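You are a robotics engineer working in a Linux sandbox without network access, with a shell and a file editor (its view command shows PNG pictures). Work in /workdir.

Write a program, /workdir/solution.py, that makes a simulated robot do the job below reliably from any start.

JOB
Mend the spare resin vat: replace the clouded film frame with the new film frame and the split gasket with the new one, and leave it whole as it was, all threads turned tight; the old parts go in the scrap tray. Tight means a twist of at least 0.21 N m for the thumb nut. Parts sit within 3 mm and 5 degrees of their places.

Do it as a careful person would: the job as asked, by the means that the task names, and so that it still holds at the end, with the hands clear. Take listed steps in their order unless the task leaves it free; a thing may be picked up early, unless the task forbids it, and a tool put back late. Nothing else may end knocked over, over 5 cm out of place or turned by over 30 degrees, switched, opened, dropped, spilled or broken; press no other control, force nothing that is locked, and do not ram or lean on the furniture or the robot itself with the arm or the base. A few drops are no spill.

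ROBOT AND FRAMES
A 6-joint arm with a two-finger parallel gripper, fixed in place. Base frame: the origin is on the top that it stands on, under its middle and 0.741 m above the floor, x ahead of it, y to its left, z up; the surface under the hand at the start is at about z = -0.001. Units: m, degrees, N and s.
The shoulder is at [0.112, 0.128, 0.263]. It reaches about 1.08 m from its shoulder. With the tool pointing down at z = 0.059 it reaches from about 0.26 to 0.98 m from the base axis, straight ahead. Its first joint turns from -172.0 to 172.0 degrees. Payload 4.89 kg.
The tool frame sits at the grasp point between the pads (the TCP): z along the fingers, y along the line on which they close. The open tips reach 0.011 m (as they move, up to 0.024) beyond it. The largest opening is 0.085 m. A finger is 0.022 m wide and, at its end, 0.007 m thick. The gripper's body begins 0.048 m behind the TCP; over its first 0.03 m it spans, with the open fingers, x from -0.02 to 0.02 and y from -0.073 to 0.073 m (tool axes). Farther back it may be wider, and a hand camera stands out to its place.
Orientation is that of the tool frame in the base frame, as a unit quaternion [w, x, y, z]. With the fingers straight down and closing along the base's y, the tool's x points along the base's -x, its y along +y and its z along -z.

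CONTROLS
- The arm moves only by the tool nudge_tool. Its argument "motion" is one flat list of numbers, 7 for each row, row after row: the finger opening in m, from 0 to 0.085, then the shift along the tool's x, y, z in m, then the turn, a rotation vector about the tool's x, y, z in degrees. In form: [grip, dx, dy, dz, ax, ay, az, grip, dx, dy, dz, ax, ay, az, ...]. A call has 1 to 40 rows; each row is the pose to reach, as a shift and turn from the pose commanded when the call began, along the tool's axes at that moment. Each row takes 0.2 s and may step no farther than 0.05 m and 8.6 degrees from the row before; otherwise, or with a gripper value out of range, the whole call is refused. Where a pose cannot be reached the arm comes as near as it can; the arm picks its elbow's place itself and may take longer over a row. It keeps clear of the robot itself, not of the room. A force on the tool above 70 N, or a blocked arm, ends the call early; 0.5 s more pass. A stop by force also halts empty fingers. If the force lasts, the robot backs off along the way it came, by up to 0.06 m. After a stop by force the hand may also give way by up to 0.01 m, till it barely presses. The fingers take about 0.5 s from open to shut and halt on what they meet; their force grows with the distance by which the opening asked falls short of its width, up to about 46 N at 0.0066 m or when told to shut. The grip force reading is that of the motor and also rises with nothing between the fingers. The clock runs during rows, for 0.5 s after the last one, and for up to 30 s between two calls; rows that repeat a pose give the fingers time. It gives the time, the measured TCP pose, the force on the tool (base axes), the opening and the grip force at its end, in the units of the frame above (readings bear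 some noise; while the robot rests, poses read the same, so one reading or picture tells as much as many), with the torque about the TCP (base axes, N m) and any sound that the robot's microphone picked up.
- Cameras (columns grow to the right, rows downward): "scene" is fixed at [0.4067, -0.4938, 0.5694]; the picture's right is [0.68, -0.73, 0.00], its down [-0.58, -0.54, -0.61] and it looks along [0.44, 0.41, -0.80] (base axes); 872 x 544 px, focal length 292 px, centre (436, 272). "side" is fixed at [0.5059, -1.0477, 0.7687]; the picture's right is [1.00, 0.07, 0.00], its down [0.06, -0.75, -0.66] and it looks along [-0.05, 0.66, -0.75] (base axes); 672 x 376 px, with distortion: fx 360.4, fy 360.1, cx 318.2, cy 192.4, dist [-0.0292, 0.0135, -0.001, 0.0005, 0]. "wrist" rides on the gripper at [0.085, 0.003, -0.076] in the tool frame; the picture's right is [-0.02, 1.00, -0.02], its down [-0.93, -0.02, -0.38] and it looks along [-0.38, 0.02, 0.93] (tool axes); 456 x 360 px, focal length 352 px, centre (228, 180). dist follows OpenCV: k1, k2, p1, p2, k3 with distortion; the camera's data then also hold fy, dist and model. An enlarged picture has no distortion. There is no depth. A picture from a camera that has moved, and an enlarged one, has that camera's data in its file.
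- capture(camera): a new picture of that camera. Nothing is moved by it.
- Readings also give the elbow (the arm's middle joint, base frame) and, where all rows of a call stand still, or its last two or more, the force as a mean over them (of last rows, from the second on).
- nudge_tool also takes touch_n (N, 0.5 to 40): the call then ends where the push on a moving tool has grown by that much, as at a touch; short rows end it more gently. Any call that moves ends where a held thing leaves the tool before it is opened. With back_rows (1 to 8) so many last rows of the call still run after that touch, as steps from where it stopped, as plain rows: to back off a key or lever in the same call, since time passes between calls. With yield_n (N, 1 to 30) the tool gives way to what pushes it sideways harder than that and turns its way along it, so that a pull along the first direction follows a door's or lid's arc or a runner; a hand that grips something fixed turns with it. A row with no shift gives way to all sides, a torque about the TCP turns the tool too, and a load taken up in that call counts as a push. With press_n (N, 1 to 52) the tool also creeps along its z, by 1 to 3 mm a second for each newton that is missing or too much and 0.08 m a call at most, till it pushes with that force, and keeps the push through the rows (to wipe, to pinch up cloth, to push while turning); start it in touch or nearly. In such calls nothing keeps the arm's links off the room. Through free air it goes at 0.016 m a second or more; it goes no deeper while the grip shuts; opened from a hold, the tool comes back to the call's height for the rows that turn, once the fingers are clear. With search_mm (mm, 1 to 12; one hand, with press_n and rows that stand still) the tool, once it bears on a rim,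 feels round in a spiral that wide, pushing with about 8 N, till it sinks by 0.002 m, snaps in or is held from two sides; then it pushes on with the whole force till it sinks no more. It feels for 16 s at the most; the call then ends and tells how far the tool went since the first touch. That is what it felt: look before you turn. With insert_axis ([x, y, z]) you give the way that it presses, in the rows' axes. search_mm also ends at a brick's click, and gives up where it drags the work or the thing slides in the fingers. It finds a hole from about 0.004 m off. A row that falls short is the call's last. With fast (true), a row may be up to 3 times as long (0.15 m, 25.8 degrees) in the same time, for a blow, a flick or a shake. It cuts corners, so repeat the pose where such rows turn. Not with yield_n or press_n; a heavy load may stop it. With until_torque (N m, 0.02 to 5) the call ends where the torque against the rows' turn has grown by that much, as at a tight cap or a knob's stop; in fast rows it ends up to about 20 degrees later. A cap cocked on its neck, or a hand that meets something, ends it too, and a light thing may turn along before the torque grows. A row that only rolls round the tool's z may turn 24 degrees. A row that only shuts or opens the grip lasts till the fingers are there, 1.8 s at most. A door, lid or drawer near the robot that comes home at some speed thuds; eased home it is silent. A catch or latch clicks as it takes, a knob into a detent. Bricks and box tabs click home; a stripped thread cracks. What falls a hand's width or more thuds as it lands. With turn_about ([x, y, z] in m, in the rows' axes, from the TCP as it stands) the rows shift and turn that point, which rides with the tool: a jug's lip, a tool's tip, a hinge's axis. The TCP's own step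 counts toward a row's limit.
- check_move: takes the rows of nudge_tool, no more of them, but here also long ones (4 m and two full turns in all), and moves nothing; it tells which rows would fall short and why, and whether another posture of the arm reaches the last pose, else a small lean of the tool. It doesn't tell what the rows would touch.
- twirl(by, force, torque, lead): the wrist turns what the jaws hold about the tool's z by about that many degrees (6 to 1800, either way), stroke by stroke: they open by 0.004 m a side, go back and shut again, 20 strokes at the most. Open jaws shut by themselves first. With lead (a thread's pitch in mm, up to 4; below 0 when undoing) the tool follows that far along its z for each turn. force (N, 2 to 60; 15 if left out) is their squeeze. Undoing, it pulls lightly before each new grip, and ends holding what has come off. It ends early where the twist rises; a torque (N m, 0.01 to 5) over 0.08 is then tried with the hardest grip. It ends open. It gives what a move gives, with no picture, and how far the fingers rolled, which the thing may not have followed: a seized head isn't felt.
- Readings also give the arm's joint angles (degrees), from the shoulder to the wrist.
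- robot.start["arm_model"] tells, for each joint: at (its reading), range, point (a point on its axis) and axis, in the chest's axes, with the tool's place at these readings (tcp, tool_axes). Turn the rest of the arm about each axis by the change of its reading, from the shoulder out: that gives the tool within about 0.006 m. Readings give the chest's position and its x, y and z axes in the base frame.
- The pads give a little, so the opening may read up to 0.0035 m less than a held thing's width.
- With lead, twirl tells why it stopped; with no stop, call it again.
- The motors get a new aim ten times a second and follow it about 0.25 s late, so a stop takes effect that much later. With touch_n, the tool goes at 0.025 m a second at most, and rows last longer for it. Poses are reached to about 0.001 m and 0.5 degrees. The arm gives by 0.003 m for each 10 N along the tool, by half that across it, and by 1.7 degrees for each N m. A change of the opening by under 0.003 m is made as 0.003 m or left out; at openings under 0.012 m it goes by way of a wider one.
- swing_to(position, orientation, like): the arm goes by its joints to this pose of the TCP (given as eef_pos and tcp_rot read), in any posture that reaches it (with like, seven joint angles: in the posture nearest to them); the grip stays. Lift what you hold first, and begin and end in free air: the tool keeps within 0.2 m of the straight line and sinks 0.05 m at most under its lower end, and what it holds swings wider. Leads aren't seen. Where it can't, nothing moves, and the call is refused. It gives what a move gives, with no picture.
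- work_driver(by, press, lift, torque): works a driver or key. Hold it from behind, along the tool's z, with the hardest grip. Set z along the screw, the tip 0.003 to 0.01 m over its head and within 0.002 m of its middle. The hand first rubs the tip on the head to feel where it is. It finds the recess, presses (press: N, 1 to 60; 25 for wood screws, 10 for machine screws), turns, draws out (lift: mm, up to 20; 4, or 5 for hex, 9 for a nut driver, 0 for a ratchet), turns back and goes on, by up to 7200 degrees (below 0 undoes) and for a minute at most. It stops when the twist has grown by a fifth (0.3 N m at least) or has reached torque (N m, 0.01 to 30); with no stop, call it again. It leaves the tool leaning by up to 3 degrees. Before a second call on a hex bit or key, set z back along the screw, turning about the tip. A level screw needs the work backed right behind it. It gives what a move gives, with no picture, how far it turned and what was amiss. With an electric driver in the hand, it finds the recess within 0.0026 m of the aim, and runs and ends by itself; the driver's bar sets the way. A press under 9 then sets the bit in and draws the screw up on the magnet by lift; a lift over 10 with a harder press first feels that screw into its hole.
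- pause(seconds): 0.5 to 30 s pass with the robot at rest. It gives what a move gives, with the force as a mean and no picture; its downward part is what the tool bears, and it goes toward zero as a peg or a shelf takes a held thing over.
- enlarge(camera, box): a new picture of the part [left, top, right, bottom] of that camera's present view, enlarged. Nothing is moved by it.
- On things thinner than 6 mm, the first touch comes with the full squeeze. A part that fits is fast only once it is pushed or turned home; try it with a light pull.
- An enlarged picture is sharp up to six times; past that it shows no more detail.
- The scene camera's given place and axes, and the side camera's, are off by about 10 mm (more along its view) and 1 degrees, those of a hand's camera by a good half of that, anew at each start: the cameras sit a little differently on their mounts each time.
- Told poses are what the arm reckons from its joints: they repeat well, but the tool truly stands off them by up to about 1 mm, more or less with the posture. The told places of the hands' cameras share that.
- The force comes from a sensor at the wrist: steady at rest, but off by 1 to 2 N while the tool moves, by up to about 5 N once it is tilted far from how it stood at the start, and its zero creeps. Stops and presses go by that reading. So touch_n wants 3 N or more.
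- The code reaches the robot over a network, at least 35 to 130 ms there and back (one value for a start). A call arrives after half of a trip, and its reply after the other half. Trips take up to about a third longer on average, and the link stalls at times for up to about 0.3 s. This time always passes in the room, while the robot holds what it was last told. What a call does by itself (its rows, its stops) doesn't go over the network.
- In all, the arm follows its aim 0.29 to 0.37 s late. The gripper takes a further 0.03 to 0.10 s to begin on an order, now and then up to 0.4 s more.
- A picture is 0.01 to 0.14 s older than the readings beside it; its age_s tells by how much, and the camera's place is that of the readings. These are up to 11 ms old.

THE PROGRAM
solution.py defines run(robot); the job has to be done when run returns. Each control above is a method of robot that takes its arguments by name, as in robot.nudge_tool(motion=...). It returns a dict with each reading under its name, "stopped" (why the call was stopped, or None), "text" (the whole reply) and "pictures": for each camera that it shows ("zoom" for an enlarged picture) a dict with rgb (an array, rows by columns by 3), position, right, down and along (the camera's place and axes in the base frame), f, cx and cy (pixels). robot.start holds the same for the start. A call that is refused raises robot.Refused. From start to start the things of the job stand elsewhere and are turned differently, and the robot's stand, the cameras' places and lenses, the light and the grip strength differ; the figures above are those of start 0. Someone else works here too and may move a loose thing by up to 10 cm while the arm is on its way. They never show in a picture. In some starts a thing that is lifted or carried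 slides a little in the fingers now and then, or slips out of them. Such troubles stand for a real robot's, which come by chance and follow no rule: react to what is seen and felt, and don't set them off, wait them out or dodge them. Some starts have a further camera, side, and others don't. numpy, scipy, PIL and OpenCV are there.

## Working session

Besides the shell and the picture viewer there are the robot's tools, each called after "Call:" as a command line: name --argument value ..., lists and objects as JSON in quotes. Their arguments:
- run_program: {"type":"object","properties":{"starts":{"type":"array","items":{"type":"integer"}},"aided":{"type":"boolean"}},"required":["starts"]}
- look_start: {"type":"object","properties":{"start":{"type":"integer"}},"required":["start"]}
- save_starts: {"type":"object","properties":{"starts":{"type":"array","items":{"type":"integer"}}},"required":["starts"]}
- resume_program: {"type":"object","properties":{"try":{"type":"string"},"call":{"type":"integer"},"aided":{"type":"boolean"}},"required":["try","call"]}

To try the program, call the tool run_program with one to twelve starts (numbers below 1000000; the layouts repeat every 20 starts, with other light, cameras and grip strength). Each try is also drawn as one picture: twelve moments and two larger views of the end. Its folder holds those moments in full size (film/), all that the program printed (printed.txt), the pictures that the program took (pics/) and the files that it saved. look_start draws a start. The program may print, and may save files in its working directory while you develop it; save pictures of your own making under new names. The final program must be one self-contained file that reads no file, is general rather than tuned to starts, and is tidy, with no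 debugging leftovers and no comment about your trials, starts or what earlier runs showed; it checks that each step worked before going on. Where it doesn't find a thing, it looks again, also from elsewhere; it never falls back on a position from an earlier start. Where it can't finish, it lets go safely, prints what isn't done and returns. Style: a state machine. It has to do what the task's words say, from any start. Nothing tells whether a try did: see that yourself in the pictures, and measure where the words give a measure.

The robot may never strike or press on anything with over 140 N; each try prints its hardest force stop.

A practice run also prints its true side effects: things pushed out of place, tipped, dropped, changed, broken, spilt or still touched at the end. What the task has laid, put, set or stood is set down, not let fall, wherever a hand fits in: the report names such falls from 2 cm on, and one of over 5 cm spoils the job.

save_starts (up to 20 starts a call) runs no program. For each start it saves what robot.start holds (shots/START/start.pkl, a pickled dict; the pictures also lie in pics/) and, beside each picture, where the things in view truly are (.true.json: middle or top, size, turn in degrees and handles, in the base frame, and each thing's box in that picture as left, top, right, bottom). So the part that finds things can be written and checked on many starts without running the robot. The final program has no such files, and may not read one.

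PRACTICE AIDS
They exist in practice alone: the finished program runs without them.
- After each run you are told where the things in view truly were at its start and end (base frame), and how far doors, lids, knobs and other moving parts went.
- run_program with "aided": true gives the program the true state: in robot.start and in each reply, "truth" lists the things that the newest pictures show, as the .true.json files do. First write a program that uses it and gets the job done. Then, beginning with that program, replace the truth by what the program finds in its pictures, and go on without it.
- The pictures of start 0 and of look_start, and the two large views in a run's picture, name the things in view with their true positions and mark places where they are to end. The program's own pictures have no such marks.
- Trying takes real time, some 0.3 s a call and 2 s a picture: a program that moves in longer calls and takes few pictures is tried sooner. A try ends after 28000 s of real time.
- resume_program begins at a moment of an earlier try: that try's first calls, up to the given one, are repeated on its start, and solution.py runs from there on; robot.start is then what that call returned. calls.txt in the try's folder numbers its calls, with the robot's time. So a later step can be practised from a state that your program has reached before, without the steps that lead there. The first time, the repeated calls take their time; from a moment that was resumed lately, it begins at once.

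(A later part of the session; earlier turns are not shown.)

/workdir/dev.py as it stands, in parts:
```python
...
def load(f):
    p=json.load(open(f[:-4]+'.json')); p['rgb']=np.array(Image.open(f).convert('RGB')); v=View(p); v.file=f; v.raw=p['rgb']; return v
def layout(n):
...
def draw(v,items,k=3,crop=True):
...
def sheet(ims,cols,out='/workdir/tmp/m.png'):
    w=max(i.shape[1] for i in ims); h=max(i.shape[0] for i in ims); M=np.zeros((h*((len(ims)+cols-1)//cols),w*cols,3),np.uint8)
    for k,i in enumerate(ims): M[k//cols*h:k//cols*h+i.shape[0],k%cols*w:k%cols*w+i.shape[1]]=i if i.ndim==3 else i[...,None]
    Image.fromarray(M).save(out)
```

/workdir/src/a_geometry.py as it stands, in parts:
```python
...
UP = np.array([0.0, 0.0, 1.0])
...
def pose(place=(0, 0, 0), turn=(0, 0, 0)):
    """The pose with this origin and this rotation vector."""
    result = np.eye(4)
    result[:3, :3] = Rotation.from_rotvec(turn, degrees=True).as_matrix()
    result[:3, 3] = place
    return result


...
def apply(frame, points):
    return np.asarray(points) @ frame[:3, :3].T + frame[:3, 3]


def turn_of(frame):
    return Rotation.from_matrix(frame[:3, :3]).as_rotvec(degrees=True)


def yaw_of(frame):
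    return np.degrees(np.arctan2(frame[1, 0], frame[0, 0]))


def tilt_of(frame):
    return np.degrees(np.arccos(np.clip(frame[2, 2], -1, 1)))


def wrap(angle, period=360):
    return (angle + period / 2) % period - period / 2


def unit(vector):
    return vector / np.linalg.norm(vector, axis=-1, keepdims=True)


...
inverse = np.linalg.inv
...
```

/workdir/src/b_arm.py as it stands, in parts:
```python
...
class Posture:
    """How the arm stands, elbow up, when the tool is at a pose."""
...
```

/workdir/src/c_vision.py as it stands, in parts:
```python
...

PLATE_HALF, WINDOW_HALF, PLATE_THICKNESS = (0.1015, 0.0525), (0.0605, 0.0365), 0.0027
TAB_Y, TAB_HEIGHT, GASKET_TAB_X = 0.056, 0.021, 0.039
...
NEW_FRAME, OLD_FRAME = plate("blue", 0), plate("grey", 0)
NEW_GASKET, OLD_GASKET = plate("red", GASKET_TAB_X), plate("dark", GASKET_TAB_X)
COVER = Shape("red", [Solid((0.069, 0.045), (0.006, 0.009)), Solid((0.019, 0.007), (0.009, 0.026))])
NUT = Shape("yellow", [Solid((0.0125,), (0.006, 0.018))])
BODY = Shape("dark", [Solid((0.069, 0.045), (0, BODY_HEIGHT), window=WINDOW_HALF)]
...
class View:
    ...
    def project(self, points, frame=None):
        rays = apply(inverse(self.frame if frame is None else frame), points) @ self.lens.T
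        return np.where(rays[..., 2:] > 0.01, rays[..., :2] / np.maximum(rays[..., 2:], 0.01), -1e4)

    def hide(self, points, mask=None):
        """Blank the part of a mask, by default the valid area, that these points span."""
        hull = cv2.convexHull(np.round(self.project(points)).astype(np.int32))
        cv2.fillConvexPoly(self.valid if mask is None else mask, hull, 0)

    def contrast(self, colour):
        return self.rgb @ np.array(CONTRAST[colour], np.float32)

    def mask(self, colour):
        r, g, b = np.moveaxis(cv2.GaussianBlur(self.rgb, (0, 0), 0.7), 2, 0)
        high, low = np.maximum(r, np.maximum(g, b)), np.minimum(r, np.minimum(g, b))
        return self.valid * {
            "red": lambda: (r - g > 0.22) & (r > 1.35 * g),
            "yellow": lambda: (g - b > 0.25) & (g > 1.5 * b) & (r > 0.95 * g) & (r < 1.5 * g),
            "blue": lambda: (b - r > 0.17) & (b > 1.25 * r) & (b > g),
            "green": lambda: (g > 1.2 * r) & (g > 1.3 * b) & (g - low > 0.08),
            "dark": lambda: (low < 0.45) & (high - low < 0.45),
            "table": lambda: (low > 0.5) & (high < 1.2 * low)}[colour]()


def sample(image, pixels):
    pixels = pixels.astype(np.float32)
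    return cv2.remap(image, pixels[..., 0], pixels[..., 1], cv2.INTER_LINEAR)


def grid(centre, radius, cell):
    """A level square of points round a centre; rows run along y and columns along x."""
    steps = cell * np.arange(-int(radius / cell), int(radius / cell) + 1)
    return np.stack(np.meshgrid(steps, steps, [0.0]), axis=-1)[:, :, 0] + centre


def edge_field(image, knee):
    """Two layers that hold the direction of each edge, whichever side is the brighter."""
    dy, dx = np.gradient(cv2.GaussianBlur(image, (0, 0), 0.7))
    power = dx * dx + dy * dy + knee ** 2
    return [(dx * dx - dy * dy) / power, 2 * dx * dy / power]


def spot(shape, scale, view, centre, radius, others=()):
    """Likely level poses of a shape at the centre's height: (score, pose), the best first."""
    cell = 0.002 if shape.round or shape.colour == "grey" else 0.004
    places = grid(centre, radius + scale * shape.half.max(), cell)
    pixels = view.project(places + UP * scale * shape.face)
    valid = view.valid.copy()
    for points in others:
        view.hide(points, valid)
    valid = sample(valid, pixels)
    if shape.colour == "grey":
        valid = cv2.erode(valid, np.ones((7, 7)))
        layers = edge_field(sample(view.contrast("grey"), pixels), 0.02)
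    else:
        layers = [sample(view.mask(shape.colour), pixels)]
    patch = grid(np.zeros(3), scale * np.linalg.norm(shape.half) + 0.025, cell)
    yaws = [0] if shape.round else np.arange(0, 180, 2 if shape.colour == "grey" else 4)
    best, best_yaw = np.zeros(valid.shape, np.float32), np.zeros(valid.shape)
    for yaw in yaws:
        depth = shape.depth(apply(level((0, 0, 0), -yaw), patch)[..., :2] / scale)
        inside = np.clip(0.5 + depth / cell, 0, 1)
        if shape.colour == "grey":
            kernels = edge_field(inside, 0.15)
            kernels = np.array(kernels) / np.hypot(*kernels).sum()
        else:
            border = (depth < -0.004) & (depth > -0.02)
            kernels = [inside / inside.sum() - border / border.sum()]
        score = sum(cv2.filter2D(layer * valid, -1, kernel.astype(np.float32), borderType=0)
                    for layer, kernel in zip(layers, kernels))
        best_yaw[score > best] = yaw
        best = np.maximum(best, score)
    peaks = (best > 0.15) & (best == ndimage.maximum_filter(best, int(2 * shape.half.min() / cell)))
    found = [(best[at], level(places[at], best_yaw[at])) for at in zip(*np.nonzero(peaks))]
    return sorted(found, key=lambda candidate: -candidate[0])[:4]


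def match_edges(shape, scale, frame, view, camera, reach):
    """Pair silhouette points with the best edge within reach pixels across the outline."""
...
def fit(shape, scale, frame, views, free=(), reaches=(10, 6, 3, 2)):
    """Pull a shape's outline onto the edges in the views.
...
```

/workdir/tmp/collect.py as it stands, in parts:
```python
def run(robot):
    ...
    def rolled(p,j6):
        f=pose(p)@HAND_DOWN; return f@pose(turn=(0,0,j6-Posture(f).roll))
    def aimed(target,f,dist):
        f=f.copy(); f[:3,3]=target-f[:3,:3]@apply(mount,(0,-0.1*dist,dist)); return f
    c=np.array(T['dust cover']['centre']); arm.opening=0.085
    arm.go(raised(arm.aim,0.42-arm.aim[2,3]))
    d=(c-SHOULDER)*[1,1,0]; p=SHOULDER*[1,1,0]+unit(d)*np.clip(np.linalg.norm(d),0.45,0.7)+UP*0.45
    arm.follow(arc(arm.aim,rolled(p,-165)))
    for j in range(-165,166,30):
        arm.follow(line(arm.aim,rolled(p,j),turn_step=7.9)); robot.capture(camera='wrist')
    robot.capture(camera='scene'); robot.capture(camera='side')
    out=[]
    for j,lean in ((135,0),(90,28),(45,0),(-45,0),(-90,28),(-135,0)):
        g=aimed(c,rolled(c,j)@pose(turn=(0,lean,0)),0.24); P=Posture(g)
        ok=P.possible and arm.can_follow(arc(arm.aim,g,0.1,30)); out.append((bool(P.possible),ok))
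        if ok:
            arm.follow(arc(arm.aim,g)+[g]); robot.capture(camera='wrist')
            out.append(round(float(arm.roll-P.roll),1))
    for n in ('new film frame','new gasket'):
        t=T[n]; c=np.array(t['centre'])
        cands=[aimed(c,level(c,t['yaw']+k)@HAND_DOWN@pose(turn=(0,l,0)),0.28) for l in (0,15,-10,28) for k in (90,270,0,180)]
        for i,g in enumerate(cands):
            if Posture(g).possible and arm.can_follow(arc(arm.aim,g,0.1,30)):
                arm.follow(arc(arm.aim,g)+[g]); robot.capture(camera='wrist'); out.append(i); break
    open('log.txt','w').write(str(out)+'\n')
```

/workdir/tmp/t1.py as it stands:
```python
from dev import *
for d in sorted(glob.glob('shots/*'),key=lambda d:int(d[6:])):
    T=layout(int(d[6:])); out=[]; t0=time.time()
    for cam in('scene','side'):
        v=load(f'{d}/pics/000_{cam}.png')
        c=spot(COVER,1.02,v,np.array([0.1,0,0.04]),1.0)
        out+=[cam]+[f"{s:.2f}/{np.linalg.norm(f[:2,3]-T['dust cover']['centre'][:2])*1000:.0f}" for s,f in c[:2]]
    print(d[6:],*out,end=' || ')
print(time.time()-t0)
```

```bash
cd /workdir && printf '#!/bin/bash\nPYTHONPATH=$PYTHONPATH:/workdir exec python3 "$@"\n' > py && chmod +x py && ./py tmp/t1.py
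```

```text
0 scene 0.87/28 0.37/161 side 0.90/8 0.44/160 || 1 scene 0.90/4 0.43/407 side 0.91/7 0.47/412 || 2 scene 0.94/12 0.35/165 side 0.88/4 0.36/343 || 3 scene 0.98/21 0.58/296 side 0.97/18 0.44/322 || 4 scene 0.95/18 0.34/159 side 0.86/27 0.36/1463 || 5 scene 0.91/29 0.58/433 side 0.95/17 0.50/472 || 6 scene 0.86/34 0.35/250 side 0.96/18 0.38/202 || 7 scene 0.41/18 0.35/243 side 0.95/8 0.45/556 || 8 scene 0.89/9 0.36/459 side 0.94/14 0.36/461 || 9 scene 0.95/19 0.64/616 side 0.94/13 0.40/570 || 10 scene 0.89/25 0.36/368 side 0.95/8 0.37/422 || 11 scene 0.88/17 0.69/483 side 0.95/35 0.40/200 || 12 scene 1.00/22 0.34/163 side 0.88/4 0.38/188 || 13 scene 0.88/12 0.35/180 side 0.96/9 0.37/209 || 14 scene 0.98/18 0.60/368 side 0.98/10 0.47/1264 || 15 scene 0.85/11 0.42/237 side 0.95/11 0.51/1506 || 17 scene 0.98/9 0.44/210 side 0.98/13 0.43/193 || 18 scene 0.95/6 0.36/259 side 0.94/4 0.46/1325 || 19 scene 0.93/7 0.39/1234 side 0.94/7 0.46/1272 || 20 scene 0.85/3 0.38/174 side 0.83/15 0.43/132 || 21 scene 0.88/4 0.36/184 side 0.87/26 0.40/156 || 23 scene 0.97/22 0.55/325 side 0.96/13 0.50/306 || 27 scene 0.92/16 0.36/247 side 0.98/4 0.40/241 || 29 scene 0.88/21 0.59/562 side 0.93/9 0.40/565 || 31 scene 0.97/20 0.37/241 side 0.94/29 0.40/197 || 32 scene 0.94/15 0.34/225 side 0.91/17 0.41/519 || 35 scene 0.88/13 0.40/246 side 0.96/22 0.50/185 || 36 scene 0.96/10 0.40/244 side 0.90/25 0.54/1331 || 47 scene 0.33/254 0.33/238 side 0.93/4 0.40/550 || 51 scene 0.87/20 0.77/564 side 0.95/14 0.41/214 || 55 scene 0.94/3 0.43/227 side 0.96/7 0.65/1456 || 56 scene 0.99/10 0.38/315 side 0.87/5 0.40/257 || 1.1974921226501465
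```

```bash
cd /workdir && cat > tmp/t2.py <<'EOF'
from dev import *
import re
S={}
for f in sorted(glob.glob('shots/*/pics/000_s*.png')+glob.glob('runs/023*/pics/*wrist.png')):
    n=int(re.search(r'(?:shots/|start)(\d+)/',f).group(1)); T=layout(n); v=load(f)
    for name,shape,dz in (('dust cover',COVER,-.013),('new gasket',NEW_GASKET,-.01),('new film frame',NEW_FRAME,-.01),('scrap tray',TRAY,0)):
        t=T[name]; c=np.array(t.get('centre',t.get('top')))+UP*dz; p=v.project(c); H,W=v.valid.shape
        if not(60<p[0]<W-60 and 50<p[1]<H-70): continue
        cs=[x for x in spot(shape,T['new gasket']['size'][0]/.203,v,c,0.05) if np.linalg.norm(x[1][:2,3]-c[:2])<.05]
        S.setdefault(name,[]).append((round(float(cs[0][0]),2) if cs else 0,f,p))
ims=[]
for k,l in S.items():
    l.sort(key=lambda x:x[0]); print(k,len(l),[x[0] for x in l[:14]],l[len(l)//2][0])
    for s,f,p in l[:10]:
        im=np.pad(load(f).raw,((80,80),(80,80),(0,0)))[int(p[1]):int(p[1])+160,int(p[0]):int(p[0])+160].copy(); ims.append(im)
sheet(ims,10)
for n in(7,47):
    v=load(f'shots/{n}/pics/000_scene.png'); p=v.project(np.array(layout(7)['dust cover']['centre'])+[.025,.025,0]).astype(int); print(v.rgb[p[1],p[0]],v.rgb[30,600])
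EOF
./py tmp/t2.py
```

```text
scrap tray 89 [0, 0, 0, 0, 0, 0, 0.2, 0.2, 0.26, 0.38, 0.49, 0.5, 0.54, 0.63] 0.8
dust cover 155 [0.2, 0.43, 0.72, 0.79, 0.83, 0.83, 0.86, 0.86, 0.87, 0.87, 0.88, 0.88, 0.88, 0.89] 0.97
new gasket 108 [0.55, 0.61, 0.64, 0.65, 0.67, 0.72, 0.74, 0.75, 0.76, 0.76, 0.77, 0.77, 0.79, 0.8] 0.88
new film frame 124 [0, 0, 0, 0, 0.22, 0.26, 0.29, 0.29, 0.31, 0.33, 0.34, 0.35, 0.35, 0.36] 0.54
[1.0491 0.8395 0.8667] [0.4172 0.2778 0.2733]
[1.1852 1.0124 1.0461] [0.2716 0.2112 0.1842]
```

View /workdir/tmp/m.png

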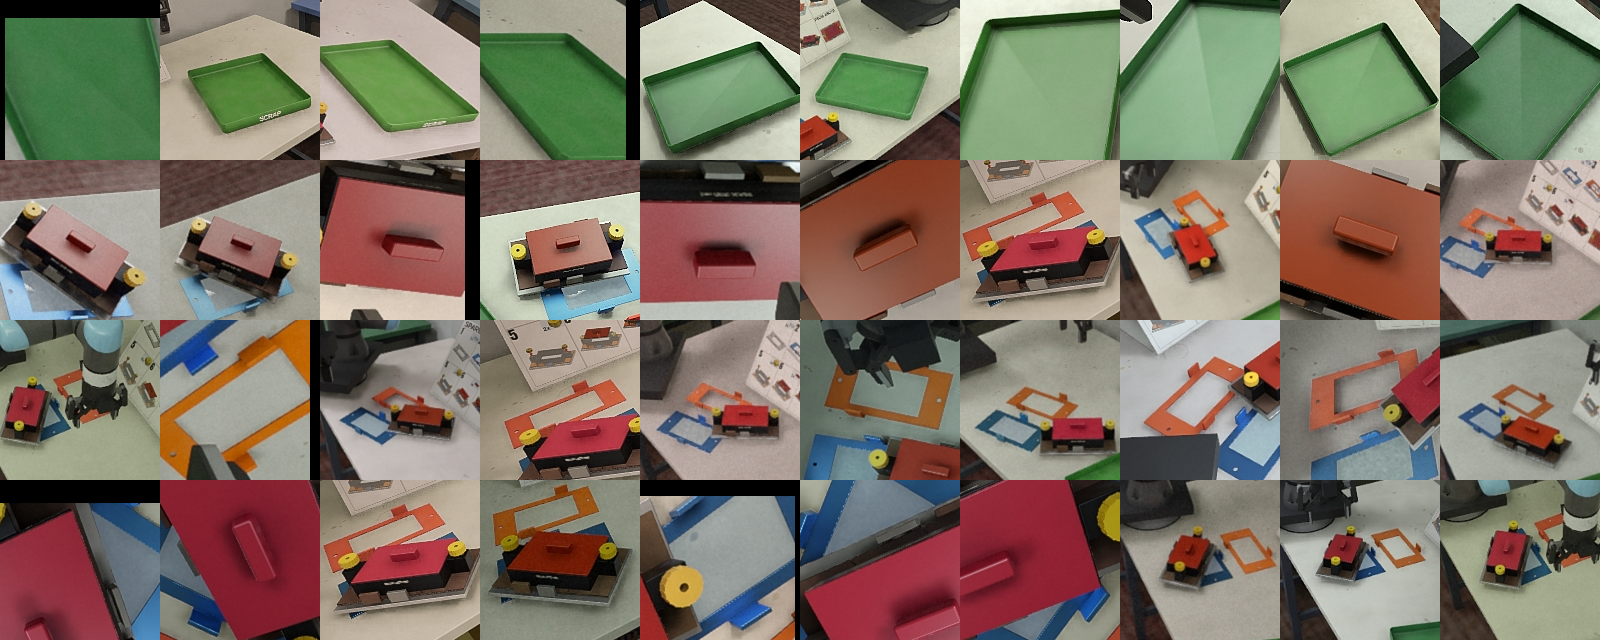

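```bash
cd /workdir && python3 - <<'EOF'
s=open('src/c_vision.py').read()
s=s.replace('''            "red": lambda: (r - g > 0.22) & (r > 1.35 * g),''','''            "red": lambda: (r - g > 0.22) & (r > 1.35 * g) | (r - g > 0.13) & (low > 0.7),''')
s=s.replace('''(b - r > 0.17) & (b > 1.25 * r) & (b > g),''','''np.clip((b - r - 0.15) / 0.2, 0, 1),''')
s=s.replace('''(g > 1.2 * r) & (g > 1.3 * b) & (g - low > 0.08),''','''(g - r > 0.05) & (g - b > 0.06) & (g > 1.2 * low),''')
a=s.index('def spot('); b=s.index('    patch = grid(')
s=s[:a]+'''def overhead(views, places, colour, others=()):
    """Layers that tell what the views show at these places; other things' points are left out."""
    total, count = 0, 1e-3
    for view in views:
        pixels, valid = view.project(places), view.valid.copy()
        for points in others:
            view.hide(points, valid)
        valid = sample(valid, pixels)
        if colour == "grey":
            valid = cv2.erode(valid, np.ones((7, 7)))
            layers = edge_field(sample(view.contrast(colour), pixels), 0.02)
        else:
            layers = [sample(view.mask(colour), pixels)]
        total, count = total + valid * np.array(layers), count + valid
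    return total / count


def spot(shape, scale, views, centre, radius, others=()):
    """Likely level poses of a shape at the centre's height: (score, pose), the best first."""
    cell = 0.002 if shape.round or shape.colour == "grey" else 0.004
    places = grid(centre, radius + scale * shape.half.max(), cell)
    layers = overhead(views, places + UP * scale * shape.face, shape.colour, others)
'''+s[b:]
s=s.replace("np.zeros(valid.shape, np.float32), np.zeros(valid.shape)","np.zeros(places.shape[:2]), np.zeros(places.shape[:2])").replace("cv2.filter2D(layer * valid,","cv2.filter2D(layer,")
open('src/c_vision.py','w').write(s)
EOF
cat >> dev.py <<'EOF'
def hide_fingers(v):
    # nominal mount, for offline use
    M=np.eye(4); M[:3]=np.array([[-0.02,1,-0.02],[-0.93,-0.02,-0.38],[-0.38,0.02,0.93],[0.085,0.003,-0.076]]).T
    tool=v.frame@inverse(M)
    for sd in(1,-1): v.hide(apply(tool,list(itertools.product((-.03,.022),(sd*.033,sd*.09),(-.03,.018)))))
    return v
EOF
cat > tmp/t3.py <<'EOF'
from dev import *
out={}
for d in sorted(glob.glob('runs/023*')):
    n=int(d.split('start')[1]); T=layout(n); vs=[hide_fingers(load(f)) for f in sorted(glob.glob(d+'/pics/*wrist.png'))[1:]]
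    t0=time.time()
    c=np.array(T['dust cover']['centre']); sc,f=spot(COVER,1.02,vs[:12],np.array([c[0]+.02,c[1],.042]),.1)[0]
    f,s,E,sup=fit(COVER,1.02,f,vs[:12],('height','scale','mount','tilt'),(10,6,4))
    use=vs[:12:2]+vs[12:-2]
    f,s,E,sup=fit(COVER,s,f,use,('height','tilt','scale','mount'),(20,12,6,3,2))
    print(n,round(sc,2),'err',((apply(f,(0,0,.013*s))-c)*1000).round(1),'yaw',round(wrap(yaw_of(f)-T['dust cover']['yaw'],180),1),'tilt',round(tilt_of(f),1),T['dust cover']['tilt'],'s',round(s,4),round(T['new gasket']['size'][0]/.203,4),T['dust cover']['size'],'E',(E[:3,3]*1000).round(1),turn_of(E).round(2),round(sup,2),round(time.time()-t0,1))
    for v in vs: v.frame=v.frame@E
    print('   single',[((fit(COVER,s,f,[v],('height',),(3,2))[0][:3,3]-f[:3,3])*1000).round(1).tolist() for v in vs[12:-2]])
    out[n]=(f,s,E)
pickle.dump(out,open('tmp/cal.pkl','wb'))
EOF
./py tmp/t3.py
```

```text
11 0.77 err [-0.3  0.2 -1.4] yaw 0.5 tilt 2.7 3 s 1.0308 1.0345 [0.142, 0.093, 0.027] E [ 1.8 -2.9  3.4] [ 0.46  0.55 -0.09] 0.85 0.3
   single [[-0.0, 0.1, 0.1], [-0.0, 0.1, 0.1], [0.2, 0.0, -0.0], [0.0, -0.0, -0.1], [-0.1, -0.1, -0.2]]
15 0.78 err [-0.2 -0.7 -0.7] yaw -0.1 tilt 5.1 5 s 1.0728 1.0739 [0.148, 0.097, 0.028] E [ 2.2 -9.1  4.6] [-0.51 -0.22 -0.25] 0.92 0.3
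   single [[-0.1, -0.0, -0.4], [-0.1, 0.3, 0.0], [-0.0, -0.1, -0.4], [0.0, -0.0, -0.1], [-0.0, -0.1, -0.1], [-0.1, 0.1, 0.1]]
2 0.92 err [-0.5  0.6 -1.2] yaw -0.9 tilt 1.1 1 s 0.9983 0.9901 [0.137, 0.089, 0.026] E [ 0.1 -0.8 -3. ] [-0.62 -0.29  0.53] 1.0 0.3
   single [[-0.1, 0.0, 0.1], [0.0, -0.1, 0.1], [0.1, 0.2, -0.5], [0.3, -0.1, 0.3], [0.0, -0.1, -0.1], [-0.1, 0.0, -0.2]]
36 0.85 err [-0.   0.2 -1.7] yaw -0.2 tilt 0.1 0 s 1.0744 1.069 [0.147, 0.096, 0.028] E [ -0.2  -1.5 -11.4] [-0.51 -0.86 -0.24] 1.0 0.3
   single [[-0.0, -0.2, -0.6], [-0.0, -0.2, -0.1], [-0.2, 0.0, -0.0], [0.1, 0.1, 0.4], [0.1, -0.1, -0.3], [-0.0, -0.2, -0.0]]
7 0.94 err [ 0.5 -0.2 -0.3] yaw 0.4 tilt 1.4 2 s 0.9819 0.9754 [0.134, 0.088, 0.025] E [ 4.3 -0.5 11.4] [ 0.68 -0.54 -0.15] 0.81 0.2
   single [[0.0, -0.1, -0.0], [-0.0, 0.1, 0.1]]
9 0.88 err [-0.9 -0.  -0.7] yaw 0.9 tilt 0.5 0 s 0.985 0.9754 [0.134, 0.088, 0.025] E [-3.7 -0.7 -7.3] [-0.09  0.59  0.25] 1.0 0.3
   single [[-0.1, 0.3, -0.2], [0.1, 0.0, -0.1], [0.2, 0.1, -0.2], [0.1, -0.0, 0.1], [0.1, 0.0, 0.1], [-0.0, -0.1, 0.7]]
```

```bash
cd /workdir && cat >> dev.py <<'EOF'
def sides(shape,s,f,vs,reach=4):
    "median outward residual in mm for each straight run of the outline"
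    D={}
    for v in vs:
        pts,edges,across,_=match_edges(shape,s,f,v,v.frame,reach)
        idx=cKDTree(shape.points).query(pts)[1]; nr=shape.normals[idx]
        p0=v.project(apply(f,s*pts)); g=np.sum((v.project(apply(f,s*(pts+.001*nr)))-p0)*across,1)
        for p,n,r in zip(pts,nr,np.sum((edges-p0)*across,1)/g):
            key=('r',round(float(p[2]*1000),1)) if shape.round or 0.01<abs(n[0])<.99 else ('xy'[int(abs(n[1])>.5)],round(float(p@n*1000),1),round(float(p[2]*1000),1))
            D.setdefault(key,[]).append(r)
    return {k:(round(float(np.median(r)),2),len(r)) for k,r in sorted(D.items()) if len(r)>9}
EOF
cat > tmp/t4.py <<'EOF'
from dev import *
cal=pickle.load(open('tmp/cal.pkl','rb')); ims=[]
for d in sorted(glob.glob('runs/023*')):
    n=int(d.split('start')[1]); T=layout(n); vs=[hide_fingers(load(f)) for f in sorted(glob.glob(d+'/pics/*wrist.png'))[1:]]
    f,s,E=cal[n]; s0=T['new gasket']['size'][0]/.203
    for v in vs: v.frame=v.frame@E
    if n in(2,9,36): print(n,sides(COVER,s,f,vs[12:-2]))
    items=[(COVER,s,f)]; N=[]
    for c in T['nuts']:
        c=np.array(c)-UP*.009; g=spot(NUT,s0,vs[12:-2],c,.03)[0][1]
        g,sn,_,sup=fit(NUT,s0,g,vs[12:-2],('height','scale')); items.append((NUT,sn,g)); N.append(g[:3,3]); print('  nut',((g[:3,3]-c)*1000).round(1),round(sn,3),round(sup,2),end='')
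    print('  s',round(np.linalg.norm(N[0]-N[1])/.178,4),round(s0,4))
    c=np.array(T['new gasket']['centre'])-UP*.0105*s0; g=spot(NEW_GASKET,s0,vs[-1:],c,.03)[0][1]
    g,sg,_,sup=fit(NEW_GASKET,s0,g,vs[-2:]+vs[:12],('height','scale')); print('  gasket',((g[:3,3]-c)*1000).round(1),round(wrap(yaw_of(g)-T['new gasket']['yaw'],180),1),round(sg,4),round(sup,2),sides(NEW_GASKET,sg,g,vs[-2:]) if n in(2,9,36) else '')
    if n in(2,9): ims+=[draw(vs[12],items),draw(vs[-1],[(NEW_GASKET,sg,g)])]
sheet(ims,2)
EOF
./py tmp/t4.py
```

```text
  nut [ 0.1  0.6 -1. ] 1.065 0.9  nut [-0.3 -0.3 -1.1] 1.071 0.89  s 1.031 1.0345
  gasket [-0.5  0.1 -1. ] 0.5 1.0304 0.51 
  nut [-1.  -0.4 -0.6] 1.111 0.9  nut [-0.5 -0.9 -1.1] 1.112 0.97  s 1.0706 1.0739
  gasket [-0.9 -0.9  0.8] 0.2 1.0692 0.57 
2 {('x', 69.0, 6.0): (0.03, 44), ('x', 69.0, 9.0): (0.06, 242), ('y', 45.0, 6.0): (-0.14, 48), ('y', 45.0, 9.0): (-0.04, 240)}
  nut [-1.8  0.1 -1.1] 1.034 0.92  nut [ 0.9  0.8 -0.7] 1.037 0.92  s 0.9966 0.9901
  gasket [ 0.1 -1.7  2.2] -1.1 0.9851 0.46 {('x', -60.5, 0.0): (0.69, 18), ('x', 101.5, 2.7): (0.29, 48), ('y', -36.5, 0.0): (-3.12, 24), ('y', -36.5, 2.7): (-0.04, 24), ('y', 52.5, 0.0): (-2.02, 20), ('y', 52.5, 2.7): (0.38, 20)}
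36 {('x', 69.0, 9.0): (-0.03, 264), ('y', 45.0, 6.0): (-0.04, 96), ('y', 45.0, 9.0): (-0.03, 240)}
  nut [-0.4  0.5 -1.7] 1.11 0.94  nut [-0.4  0.5 -1.8] 1.111 0.93  s 1.0716 1.069
  gasket [-0.7 -0.1  1.4] -0.2 1.0657 0.48 {('x', -60.5, 0.0): (-1.11, 70), ('x', 101.5, 2.7): (-0.06, 65), ('y', -36.5, 0.0): (-1.01, 48), ('y', -36.5, 2.7): (-1.05, 24), ('y', 52.5, 0.0): (-1.07, 18), ('y', 52.5, 2.7): (-1.28, 44), ('y', 58.5, 21.0): (-0.33, 14)}
  nut [-0.8 -0.1 -1.3] 1.027 0.89  nut [ 0.6  0.9 -0.8] 1.021 0.98  nut [-1.8 -0.1 -1.4] 1.028 0.89  nut [-0.4  0.9 -0.8] 1.021 0.98  s 0.9836 0.9754
  gasket [-0.3  1.   1.9] -0.5 0.9717 0.62 
9 {('x', 69.0, 6.0): (-0.0, 44), ('x', 69.0, 9.0): (0.04, 264), ('y', 45.0, 6.0): (-0.02, 96), ('y', 45.0, 9.0): (-0.06, 192)}
  nut [0.7 0.9 0.4] 1.024 0.97  nut [-1.7 -0.9 -0.4] 1.023 0.98  s 0.9827 0.9754
  gasket [ 2.3 -0.4 -0.2] 0.8 0.9744 0.59 {('x', -60.5, 0.0): (1.81, 22), ('x', 101.5, 2.7): (-2.71, 36), ('y', -36.5, 0.0): (-1.75, 24), ('y', -36.5, 2.7): (-1.15, 40), ('y', 52.5, 0.0): (-1.98, 39), ('y', 52.5, 2.7): (-0.56, 21), ('y', 58.5, 0.0): (-1.23, 13)}
```

View /workdir/tmp/m.png

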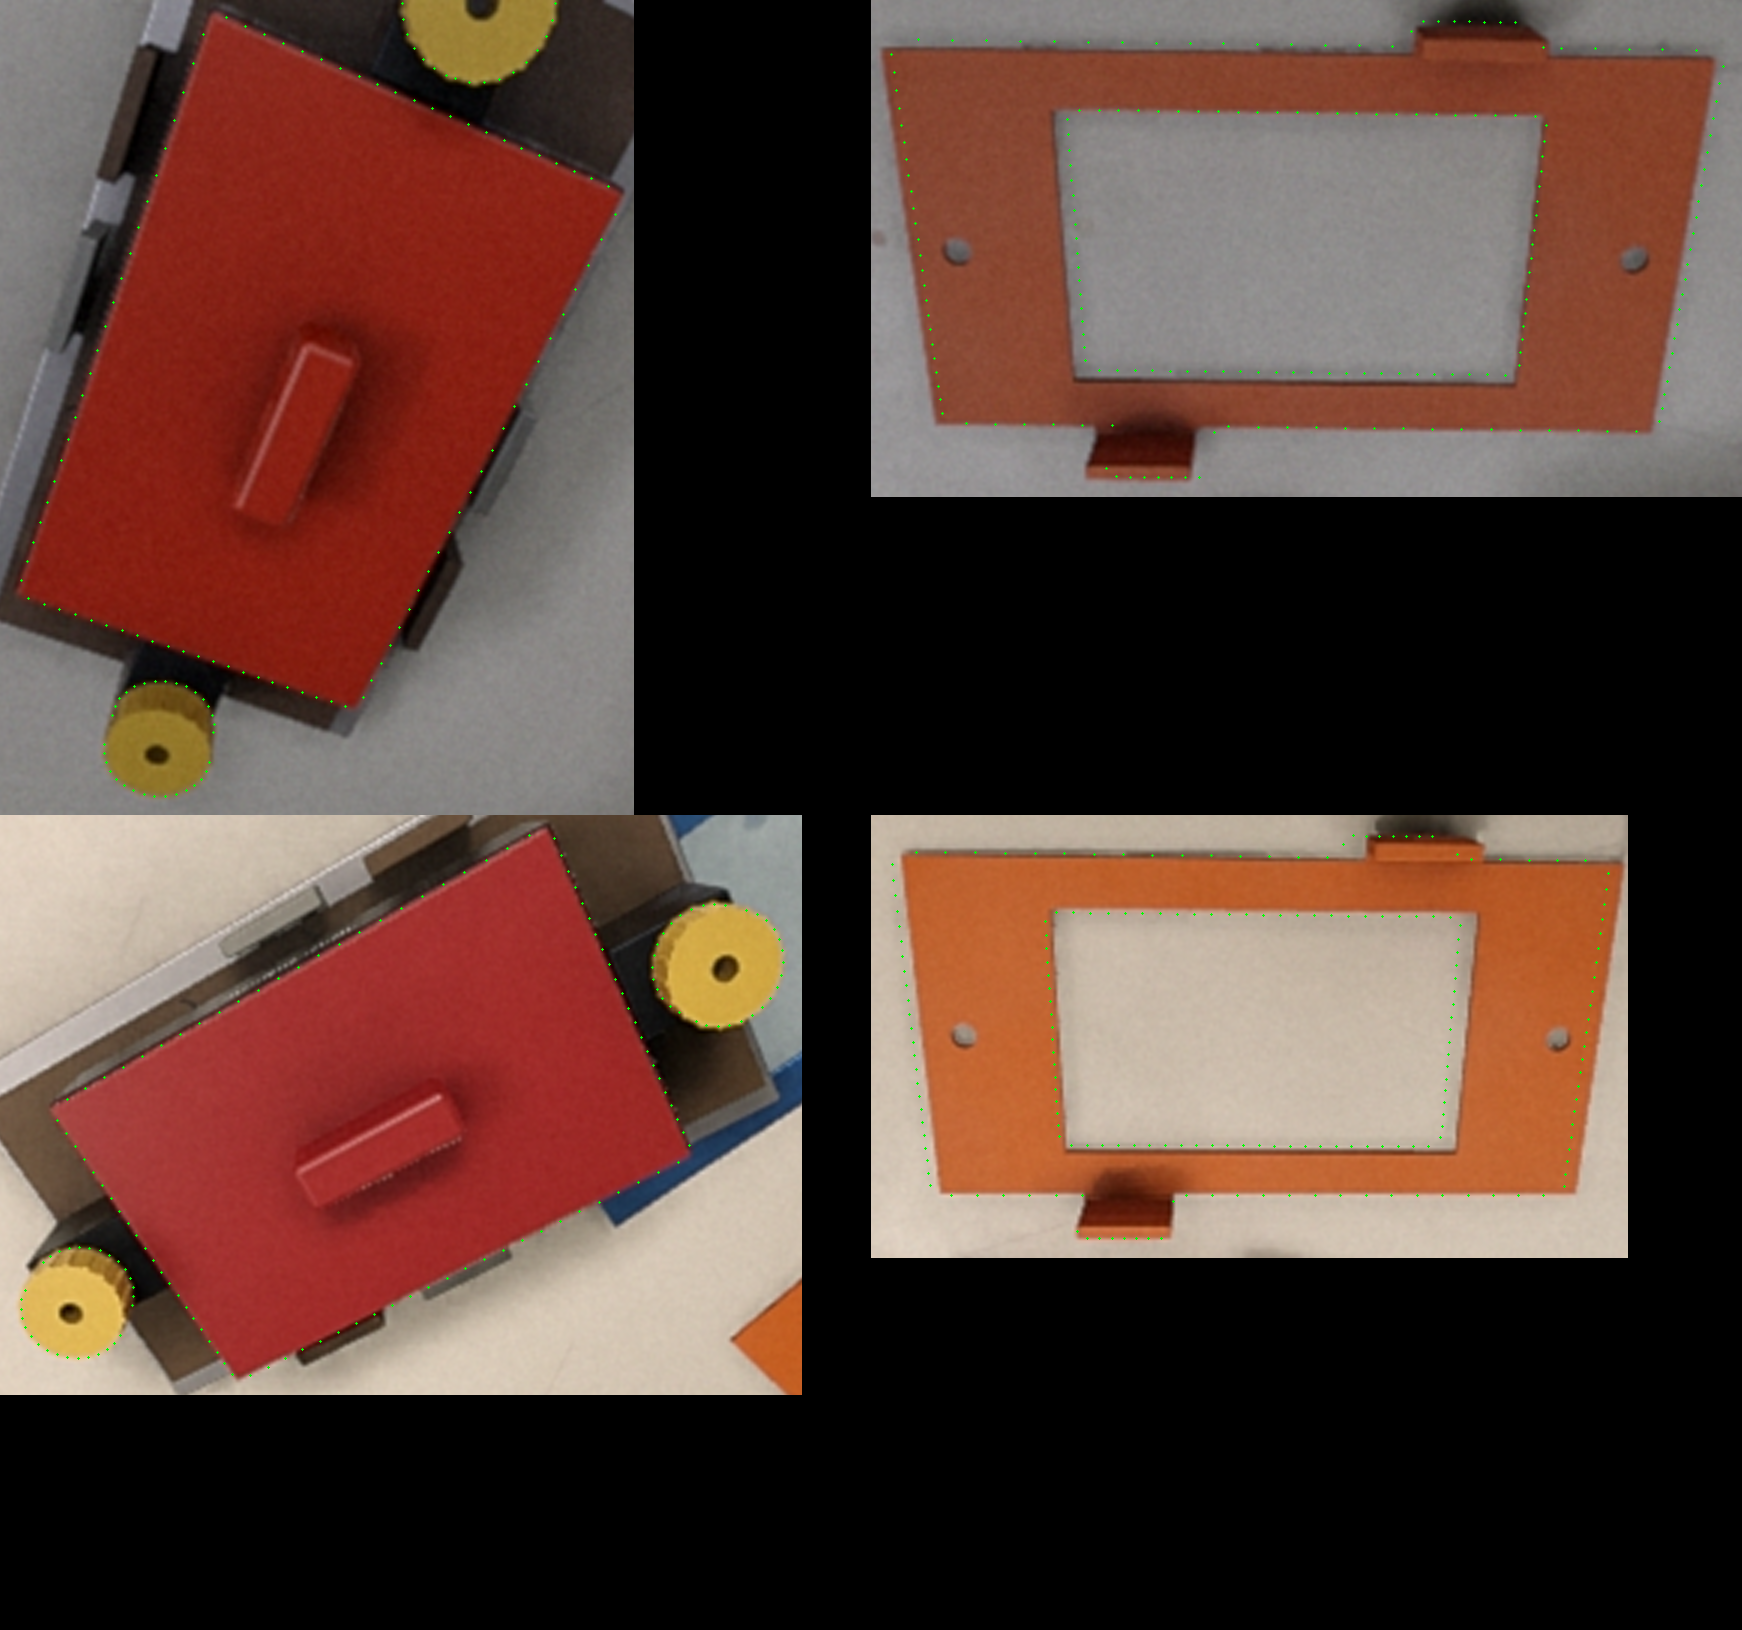

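```bash
cd /workdir && python3 - <<'EOF'
s=open('tmp/collect.py').read()
s=s.replace("def aimed(target,f,dist):","def aimed(target,f,dist,side=0):").replace("(0,-0.1*dist,dist)","(side*dist,-0.1*dist,dist)")
s=s.replace("for j,lean in ((135,0),(90,28),(45,0),(-45,0),(-90,28),(-135,0)):","for j,lean,dist,side in ((165,0,.46,.38),(165,0,.46,-.38),(90,28,.23,0),(75,0,.23,0),(0,12,.46,.38),(0,12,.46,-.38),(-90,28,.23,0),(-105,0,.23,0)):")
s=s.replace("g=aimed(c,rolled(c,j)@pose(turn=(0,lean,0)),0.24); P=Posture(g)","""g=rolled(c,j)
        for _ in range(3): g=aimed(c,rolled(g[:3,3],j)@pose(turn=(0,lean,0)),dist,side)
        for _ in range(8):
            P=Posture(g)
            if P.stretch>.79: g=pose(-unit(d)*.015)@g
            elif not P.possible or P.stretch<.2: g=pose(unit(d)*.015)@g
        P=Posture(g)""")
s=s.replace("            out.append(round(float(arm.roll-P.roll),1))\n","")
open('tmp/collect.py','w').write(s)
EOF
cat src/a_geometry.py src/b_arm.py tmp/collect.py > solution.py
```

```text
(no output)
```

Call:
run_program --starts '[10,27,13,8]' --aided true

```text
start 10: the program ran to its end; ended at 58 s after 60 calls; force stops 0; side effects: none; picture: runs/024_start10/film.png
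truly, at the start (base frame, m): vat carrier middle [0.589, 0.155, 0.028], turned 39.0 degrees; new film frame middle [0.348, 0.106, 0.008], turned 25.0 degrees; new gasket middle [0.285, 0.242, 0.008], turned 25.0 degrees; vat body middle [0.589, 0.155, 0.03], turned 39.0 degrees; dust cover middle [0.589, 0.155, 0.054], turned 39.0 degrees; thumb nut middle [0.52, 0.099, 0.056], turned 39.0 degrees; thumb nut middle [0.659, 0.211, 0.056], turned -10.0 degrees; clouded film frame middle [0.589, 0.155, 0.019], turned 39.0 degrees; split gasket middle [0.589, 0.155, 0.022], turned 39.0 degrees; scrap tray top [0.841, 0.317, 0.002], turned 11.0 degrees
truly, at the end (base frame, m): vat carrier middle [0.589, 0.155, 0.028], turned 39.0 degrees; new film frame middle [0.348, 0.106, 0.008], turned 25.0 degrees; new gasket middle [0.285, 0.242, 0.008], turned 25.0 degrees; vat body middle [0.589, 0.155, 0.03], turned 39.0 degrees; dust cover middle [0.589, 0.155, 0.054], turned 39.0 degrees; thumb nut middle [0.52, 0.099, 0.056], turned 39.0 degrees; thumb nut middle [0.659, 0.211, 0.056], turned -10.0 degrees; clouded film frame middle [0.589, 0.155, 0.019], turned 39.0 degrees; split gasket middle [0.589, 0.155, 0.022], turned 39.0 degrees; scrap tray top [0.841, 0.317, 0.002], turned 11.0 degrees; leaflet middle [0.52, 0.593, 0.135], turned 15.0 degrees

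start 27: the program ran to its end; ended at 44 s after 52 calls; force stops 0; side effects: none; picture: runs/024_start27/film.png
truly, at the start (base frame, m): vat carrier middle [0.344, -0.841, 0.034], turned 43.0 degrees; new film frame middle [0.293, -0.821, 0.009], turned 89.0 degrees; new gasket middle [0.113, -0.826, 0.008], turned 90.0 degrees; vat body middle [0.344, -0.84, 0.038], turned 43.0 degrees; dust cover middle [0.343, -0.84, 0.061], turned 43.0 degrees; thumb nut middle [0.279, -0.9, 0.061], turned -114.0 degrees; thumb nut middle [0.405, -0.781, 0.065], turned 47.0 degrees; clouded film frame middle [0.346, -0.841, 0.028], turned 43.0 degrees; split gasket middle [0.345, -0.841, 0.03], turned 43.0 degrees; scrap tray top [0.237, -0.434, 0.002], turned -104.0 degrees; scrap tray middle [0.237, -0.434, 0.014], turned -104.0 degrees
truly, at the end (base frame, m): vat carrier middle [0.344, -0.841, 0.034], turned 43.0 degrees; new film frame middle [0.293, -0.821, 0.009], turned 89.0 degrees; new gasket middle [0.113, -0.826, 0.008], turned 90.0 degrees; vat body middle [0.344, -0.84, 0.038], turned 43.0 degrees; dust cover middle [0.343, -0.84, 0.061], turned 43.0 degrees; thumb nut middle [0.279, -0.9, 0.061], turned -114.0 degrees; thumb nut middle [0.405, -0.781, 0.065], turned 47.0 degrees; clouded film frame middle [0.346, -0.841, 0.028], turned 43.0 degrees; split gasket middle [0.345, -0.841, 0.03], turned 43.0 degrees; scrap tray top [0.237, -0.434, 0.002], turned -104.0 degrees; leaflet middle [-0.104, -0.616, 0.141], turned 86.0 degrees

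start 13: the program ran to its end; ended at 47 s after 58 calls; force stops 0; side effects: none; picture: runs/024_start13/film.png
truly, at the start (base frame, m): vat carrier middle [0.16, -0.665, 0.029], turned 119.0 degrees; new film frame middle [0.239, -0.873, 0.009], turned 99.0 degrees; new gasket middle [0.091, -0.895, 0.009], turned 99.0 degrees; vat body middle [0.16, -0.665, 0.031], turned 119.0 degrees; dust cover middle [0.16, -0.665, 0.054], turned 119.0 degrees; thumb nut middle [0.204, -0.742, 0.057], turned 108.0 degrees; thumb nut middle [0.117, -0.587, 0.057], turned 155.0 degrees; clouded film frame middle [0.16, -0.665, 0.02], turned 119.0 degrees; split gasket middle [0.16, -0.665, 0.022], turned 119.0 degrees; scrap tray top [0.182, -0.282, 0.003], turned 99.0 degrees; scrap tray middle [0.182, -0.282, 0.014], turned 99.0 degrees; leaflet middle [-0.127, -0.573, 0.133], turned 98.0 degrees
truly, at the end (base frame, m): vat carrier middle [0.16, -0.665, 0.029], turned 119.0 degrees; new film frame middle [0.239, -0.873, 0.009], turned 99.0 degrees; new gasket middle [0.091, -0.895, 0.009], turned 99.0 degrees; vat body middle [0.16, -0.665, 0.031], turned 119.0 degrees; dust cover middle [0.16, -0.665, 0.054], turned 119.0 degrees; thumb nut middle [0.204, -0.742, 0.057], turned 108.0 degrees; thumb nut middle [0.117, -0.587, 0.057], turned 155.0 degrees; clouded film frame middle [0.16, -0.665, 0.02], turned 119.0 degrees; split gasket middle [0.16, -0.665, 0.022], turned 119.0 degrees; scrap tray top [0.182, -0.282, 0.003], turned 99.0 degrees; leaflet middle [-0.127, -0.573, 0.133], turned 98.0 degrees

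start 8: the program ran to its end; ended at 51 s after 59 calls; force stops 0; side effects: none; picture: runs/024_start8/film.png
truly, at the start (base frame, m): vat carrier middle [0.283, -0.506, 0.022], turned -48.0 degrees; new film frame middle [0.216, -0.326, 0.001], turned -44.0 degrees; new gasket middle [0.32, -0.218, 0.001], turned -44.0 degrees; vat body middle [0.283, -0.506, 0.024], turned -48.0 degrees; dust cover middle [0.283, -0.507, 0.047], turned -48.0 degrees; thumb nut middle [0.224, -0.443, 0.05], turned 112.0 degrees; thumb nut middle [0.342, -0.571, 0.048], turned -48.0 degrees; clouded film frame middle [0.283, -0.506, 0.013], turned -48.0 degrees; split gasket middle [0.283, -0.506, 0.016], turned -48.0 degrees; scrap tray top [0.574, -0.627, -0.005], turned -32.0 degrees; leaflet middle [0.616, -0.206, 0.124], turned -33.0 degrees
truly, at the end (base frame, m): vat carrier middle [0.283, -0.506, 0.022], turned -48.0 degrees; new film frame middle [0.216, -0.326, 0.001], turned -44.0 degrees; new gasket middle [0.32, -0.218, 0.001], turned -44.0 degrees; vat body middle [0.283, -0.506, 0.024], turned -48.0 degrees; dust cover middle [0.283, -0.507, 0.047], turned -48.0 degrees; thumb nut middle [0.224, -0.443, 0.05], turned 112.0 degrees; thumb nut middle [0.342, -0.571, 0.048], turned -48.0 degrees; clouded film frame middle [0.283, -0.506, 0.013], turned -48.0 degrees; split gasket middle [0.283, -0.506, 0.016], turned -48.0 degrees; scrap tray top [0.574, -0.627, -0.005], turned -32.0 degrees; leaflet middle [0.616, -0.206, 0.124], turned -33.0 degrees
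```

```bash
cd /workdir && cat runs/024*/log.txt; cat >> dev.py <<'EOF'
def true_s(T): return (T['new gasket']['size'][0]+T['vat carrier']['size'][0]+T['dust cover']['size'][0]+T['vat carrier']['size'][1]+T['new gasket']['size'][1])/(.203+.2107+.1376+.1207+.117)
EOF
sed -i 's/(0.1015, 0.0525), (0.0605, 0.0365)/(0.1015, 0.0515), (0.0615, 0.0375)/; s/Solid((0.0125,), (0.006, 0.018))/Solid((0.013,), (0.006, 0.018))/' src/c_vision.py
cat > tmp/t5.py <<'EOF'
from dev import *
out={}
for d in sorted(glob.glob('runs/024*')):
    n=int(d.split('start')[1]); T=layout(n); vs=[hide_fingers(load(f)) for f in sorted(glob.glob(d+'/pics/*wrist.png'))[1:]]; s0=true_s(T)
    c=np.array(T['dust cover']['centre']); sc,f=spot(COVER,1.02,vs[:12],np.array([c[0]+.02,c[1],.042]),.1)[0]
    f,s,E,sup=fit(COVER,1.02,f,vs[:12:2]+vs[12:-2],('height','tilt','scale','mount'),(24,16,10,6,3,2))
    print(n,'err',((apply(f,(0,0,.013*s))-c)*1000).round(1),'yaw',round(wrap(yaw_of(f)-T['dust cover']['yaw'],180),1),'tilt',round(tilt_of(f),1),'s',round(s/s0,4),'E',(E[:3,3]*1000).round(1),turn_of(E).round(2),round(sup,2))
    for v in vs: v.frame=v.frame@E
    out[n]=(f,s,E); N=[]
    for c in sorted(T['nuts'])[::len(T['nuts'])-1]:
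        c=np.array(c)-UP*.009; g=spot(NUT,s0,vs[12:-2],c,.03)[0][1]
        g,sn,_,sup=fit(NUT,s0,g,vs[12:-2],('height','scale')); N.append(g[:3,3]); print('  nut',((g[:3,3]-c)*1000).round(1),round(sn/s0,3),round(sup,2),'dz',round((g[2,3]-f[2,3])/s0*1000,1),end='')
    print('  s',round(np.linalg.norm(N[0]-N[1])/.178/s0,4))
    for name,sh in(('new gasket',NEW_GASKET),('new film frame',NEW_FRAME)):
        c=np.array(T[name]['centre'])-UP*.0105*s0; g=spot(sh,s0,vs[:12],c,.1)[0][1]
        g,sg,_,sup=fit(sh,s0,g,vs[-2:]+vs[:12],('height','scale')); print('  ',name,((g[:3,3]-c)*1000).round(1),round(wrap(yaw_of(g)-T[name]['yaw'],180),1),round(sg/s0,4),round(sup,2),'dz',round((f[2,3]-g[2,3])/s0*1000,1),sides(sh,sg,g,vs[-2:]) if n in(10,13) else '')
pickle.dump(out,open('tmp/cal24.pkl','wb'))
EOF
./py tmp/t5.py
```

```text
[(True, True), (True, True), (True, True), (True, True), (True, True), (True, True), (True, True), (True, True), 0, 0]
[(True, True), (True, True), (True, True), (True, True), (True, True), (True, True), (True, True), (True, True), 0, 0]
[(True, True), (False, np.False_), (True, True), (True, True), (True, True), (False, np.False_), (True, True), (True, True), 0, 0]
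[(True, True), (True, True), (True, True), (True, True), (True, True), (True, True), (True, True), (True, True), 0, 0]
10 err [-0.3 -0.3 -0.7] yaw -0.3 tilt 0.3 s 1.0017 E [ 3.8 -0.4  5.3] [-0.08  0.28  0.12] 1.0
  nut [-1.  -0.1  0.4] 0.998 0.97 dz 7.2  nut [-0.6 -0.7  0.7] 1.0 0.99 dz 7.5  s 1.0007
   new gasket [-0.3  0.1  1.6] -0.4 0.9978 0.46 dz 41.1 {('x', -61.5, 0.0): (-0.05, 36), ('x', 101.5, 2.7): (-0.1, 49), ('y', -37.5, 0.0): (-0.36, 24), ('y', -37.5, 2.7): (-0.13, 24), ('y', 51.5, 0.0): (0.18, 30), ('y', 51.5, 2.7): (-0.3, 23), ('y', 58.5, 0.0): (-0.07, 14)}
   new film frame [-0.4 -0.4  1.4] -0.3 0.9928 0.52 dz 41.2 {('x', -61.5, 0.0): (-0.89, 72), ('x', 101.5, 2.7): (0.1, 53), ('y', -37.5, 0.0): (-1.42, 48), ('y', -37.5, 2.7): (-0.93, 48), ('y', 51.5, 0.0): (0.21, 39), ('y', 51.5, 2.7): (-0.41, 43), ('y', 58.5, 0.0): (-0.98, 14), ('y', 58.5, 21.0): (-1.35, 14)}
13 err [ 0.5 -0.5 -0.5] yaw 0.4 tilt 0.1 s 1.0038 E [-4.2  1.6  1.2] [-0.63  0.31  0.23] 0.94
  nut [ 0.2 -1.   0. ] 1.005 0.98 dz 7.5  nut [ 0.  -0.8  0.1] 1.008 1.0 dz 7.6  s 1.0022
   new gasket [ 0.1 -1.5  0.8] -0.3 0.9989 0.51 dz 41.4 {('x', -61.5, 0.0): (-0.2, 36), ('x', 101.5, 2.7): (0.17, 50), ('y', -37.5, 0.0): (-0.33, 24), ('y', -37.5, 2.7): (-0.51, 24), ('y', 51.5, 0.0): (0.29, 20), ('y', 51.5, 2.7): (-0.44, 33), ('y', 58.5, 21.0): (-0.65, 14)}
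   new film frame [ 0.7 -0.6  1. ] -0.2 0.9991 0.56 dz 41.2 {('x', -61.5, 0.0): (-0.61, 72), ('x', 101.5, 2.7): (-0.2, 58), ('y', -37.5, 0.0): (-1.11, 48), ('y', -37.5, 2.7): (-1.22, 48), ('y', 51.5, 0.0): (-0.04, 40), ('y', 51.5, 2.7): (-0.86, 44), ('y', 58.5, 0.0): (0.58, 14), ('y', 58.5, 21.0): (-1.97, 14)}
27 err [ 1.5 -0.3  0.1] yaw 0.5 tilt 2.0 s 1.0045 E [ 4.3 -0.4  6.7] [-0.12 -0.31 -0.31] 0.84
  nut [0.9 0.  0.1] 1.002 0.6 dz 3.8  nut [-0.2  0.3  1.3] 1.005 0.95 dz 9.2  s 1.0
   new gasket [ 1.  -0.3  0.9] -0.5 0.9992 0.61 dz 51.0 
   new film frame [1.1 0.1 1.4] 0.3 0.9915 0.43 dz 49.4 
8 err [-0.2  0.2 -0.4] yaw 0.6 tilt 1.0 s 1.0064 E [-6.4 -1.6  6.1] [-0.65  0.18  0.08] 1.0
  nut [0.2 0.2 1.1] 1.005 0.99 dz 8.4  nut [-0.5  0.   0.4] 1.003 0.98 dz 5.6  s 1.002
   new gasket [-0.4  0.7  1. ] 0.3 0.9979 0.57 dz 43.2 
   new film frame [-0.4 -0.3  0.4] 0.3 0.9973 0.59 dz 43.9 
```

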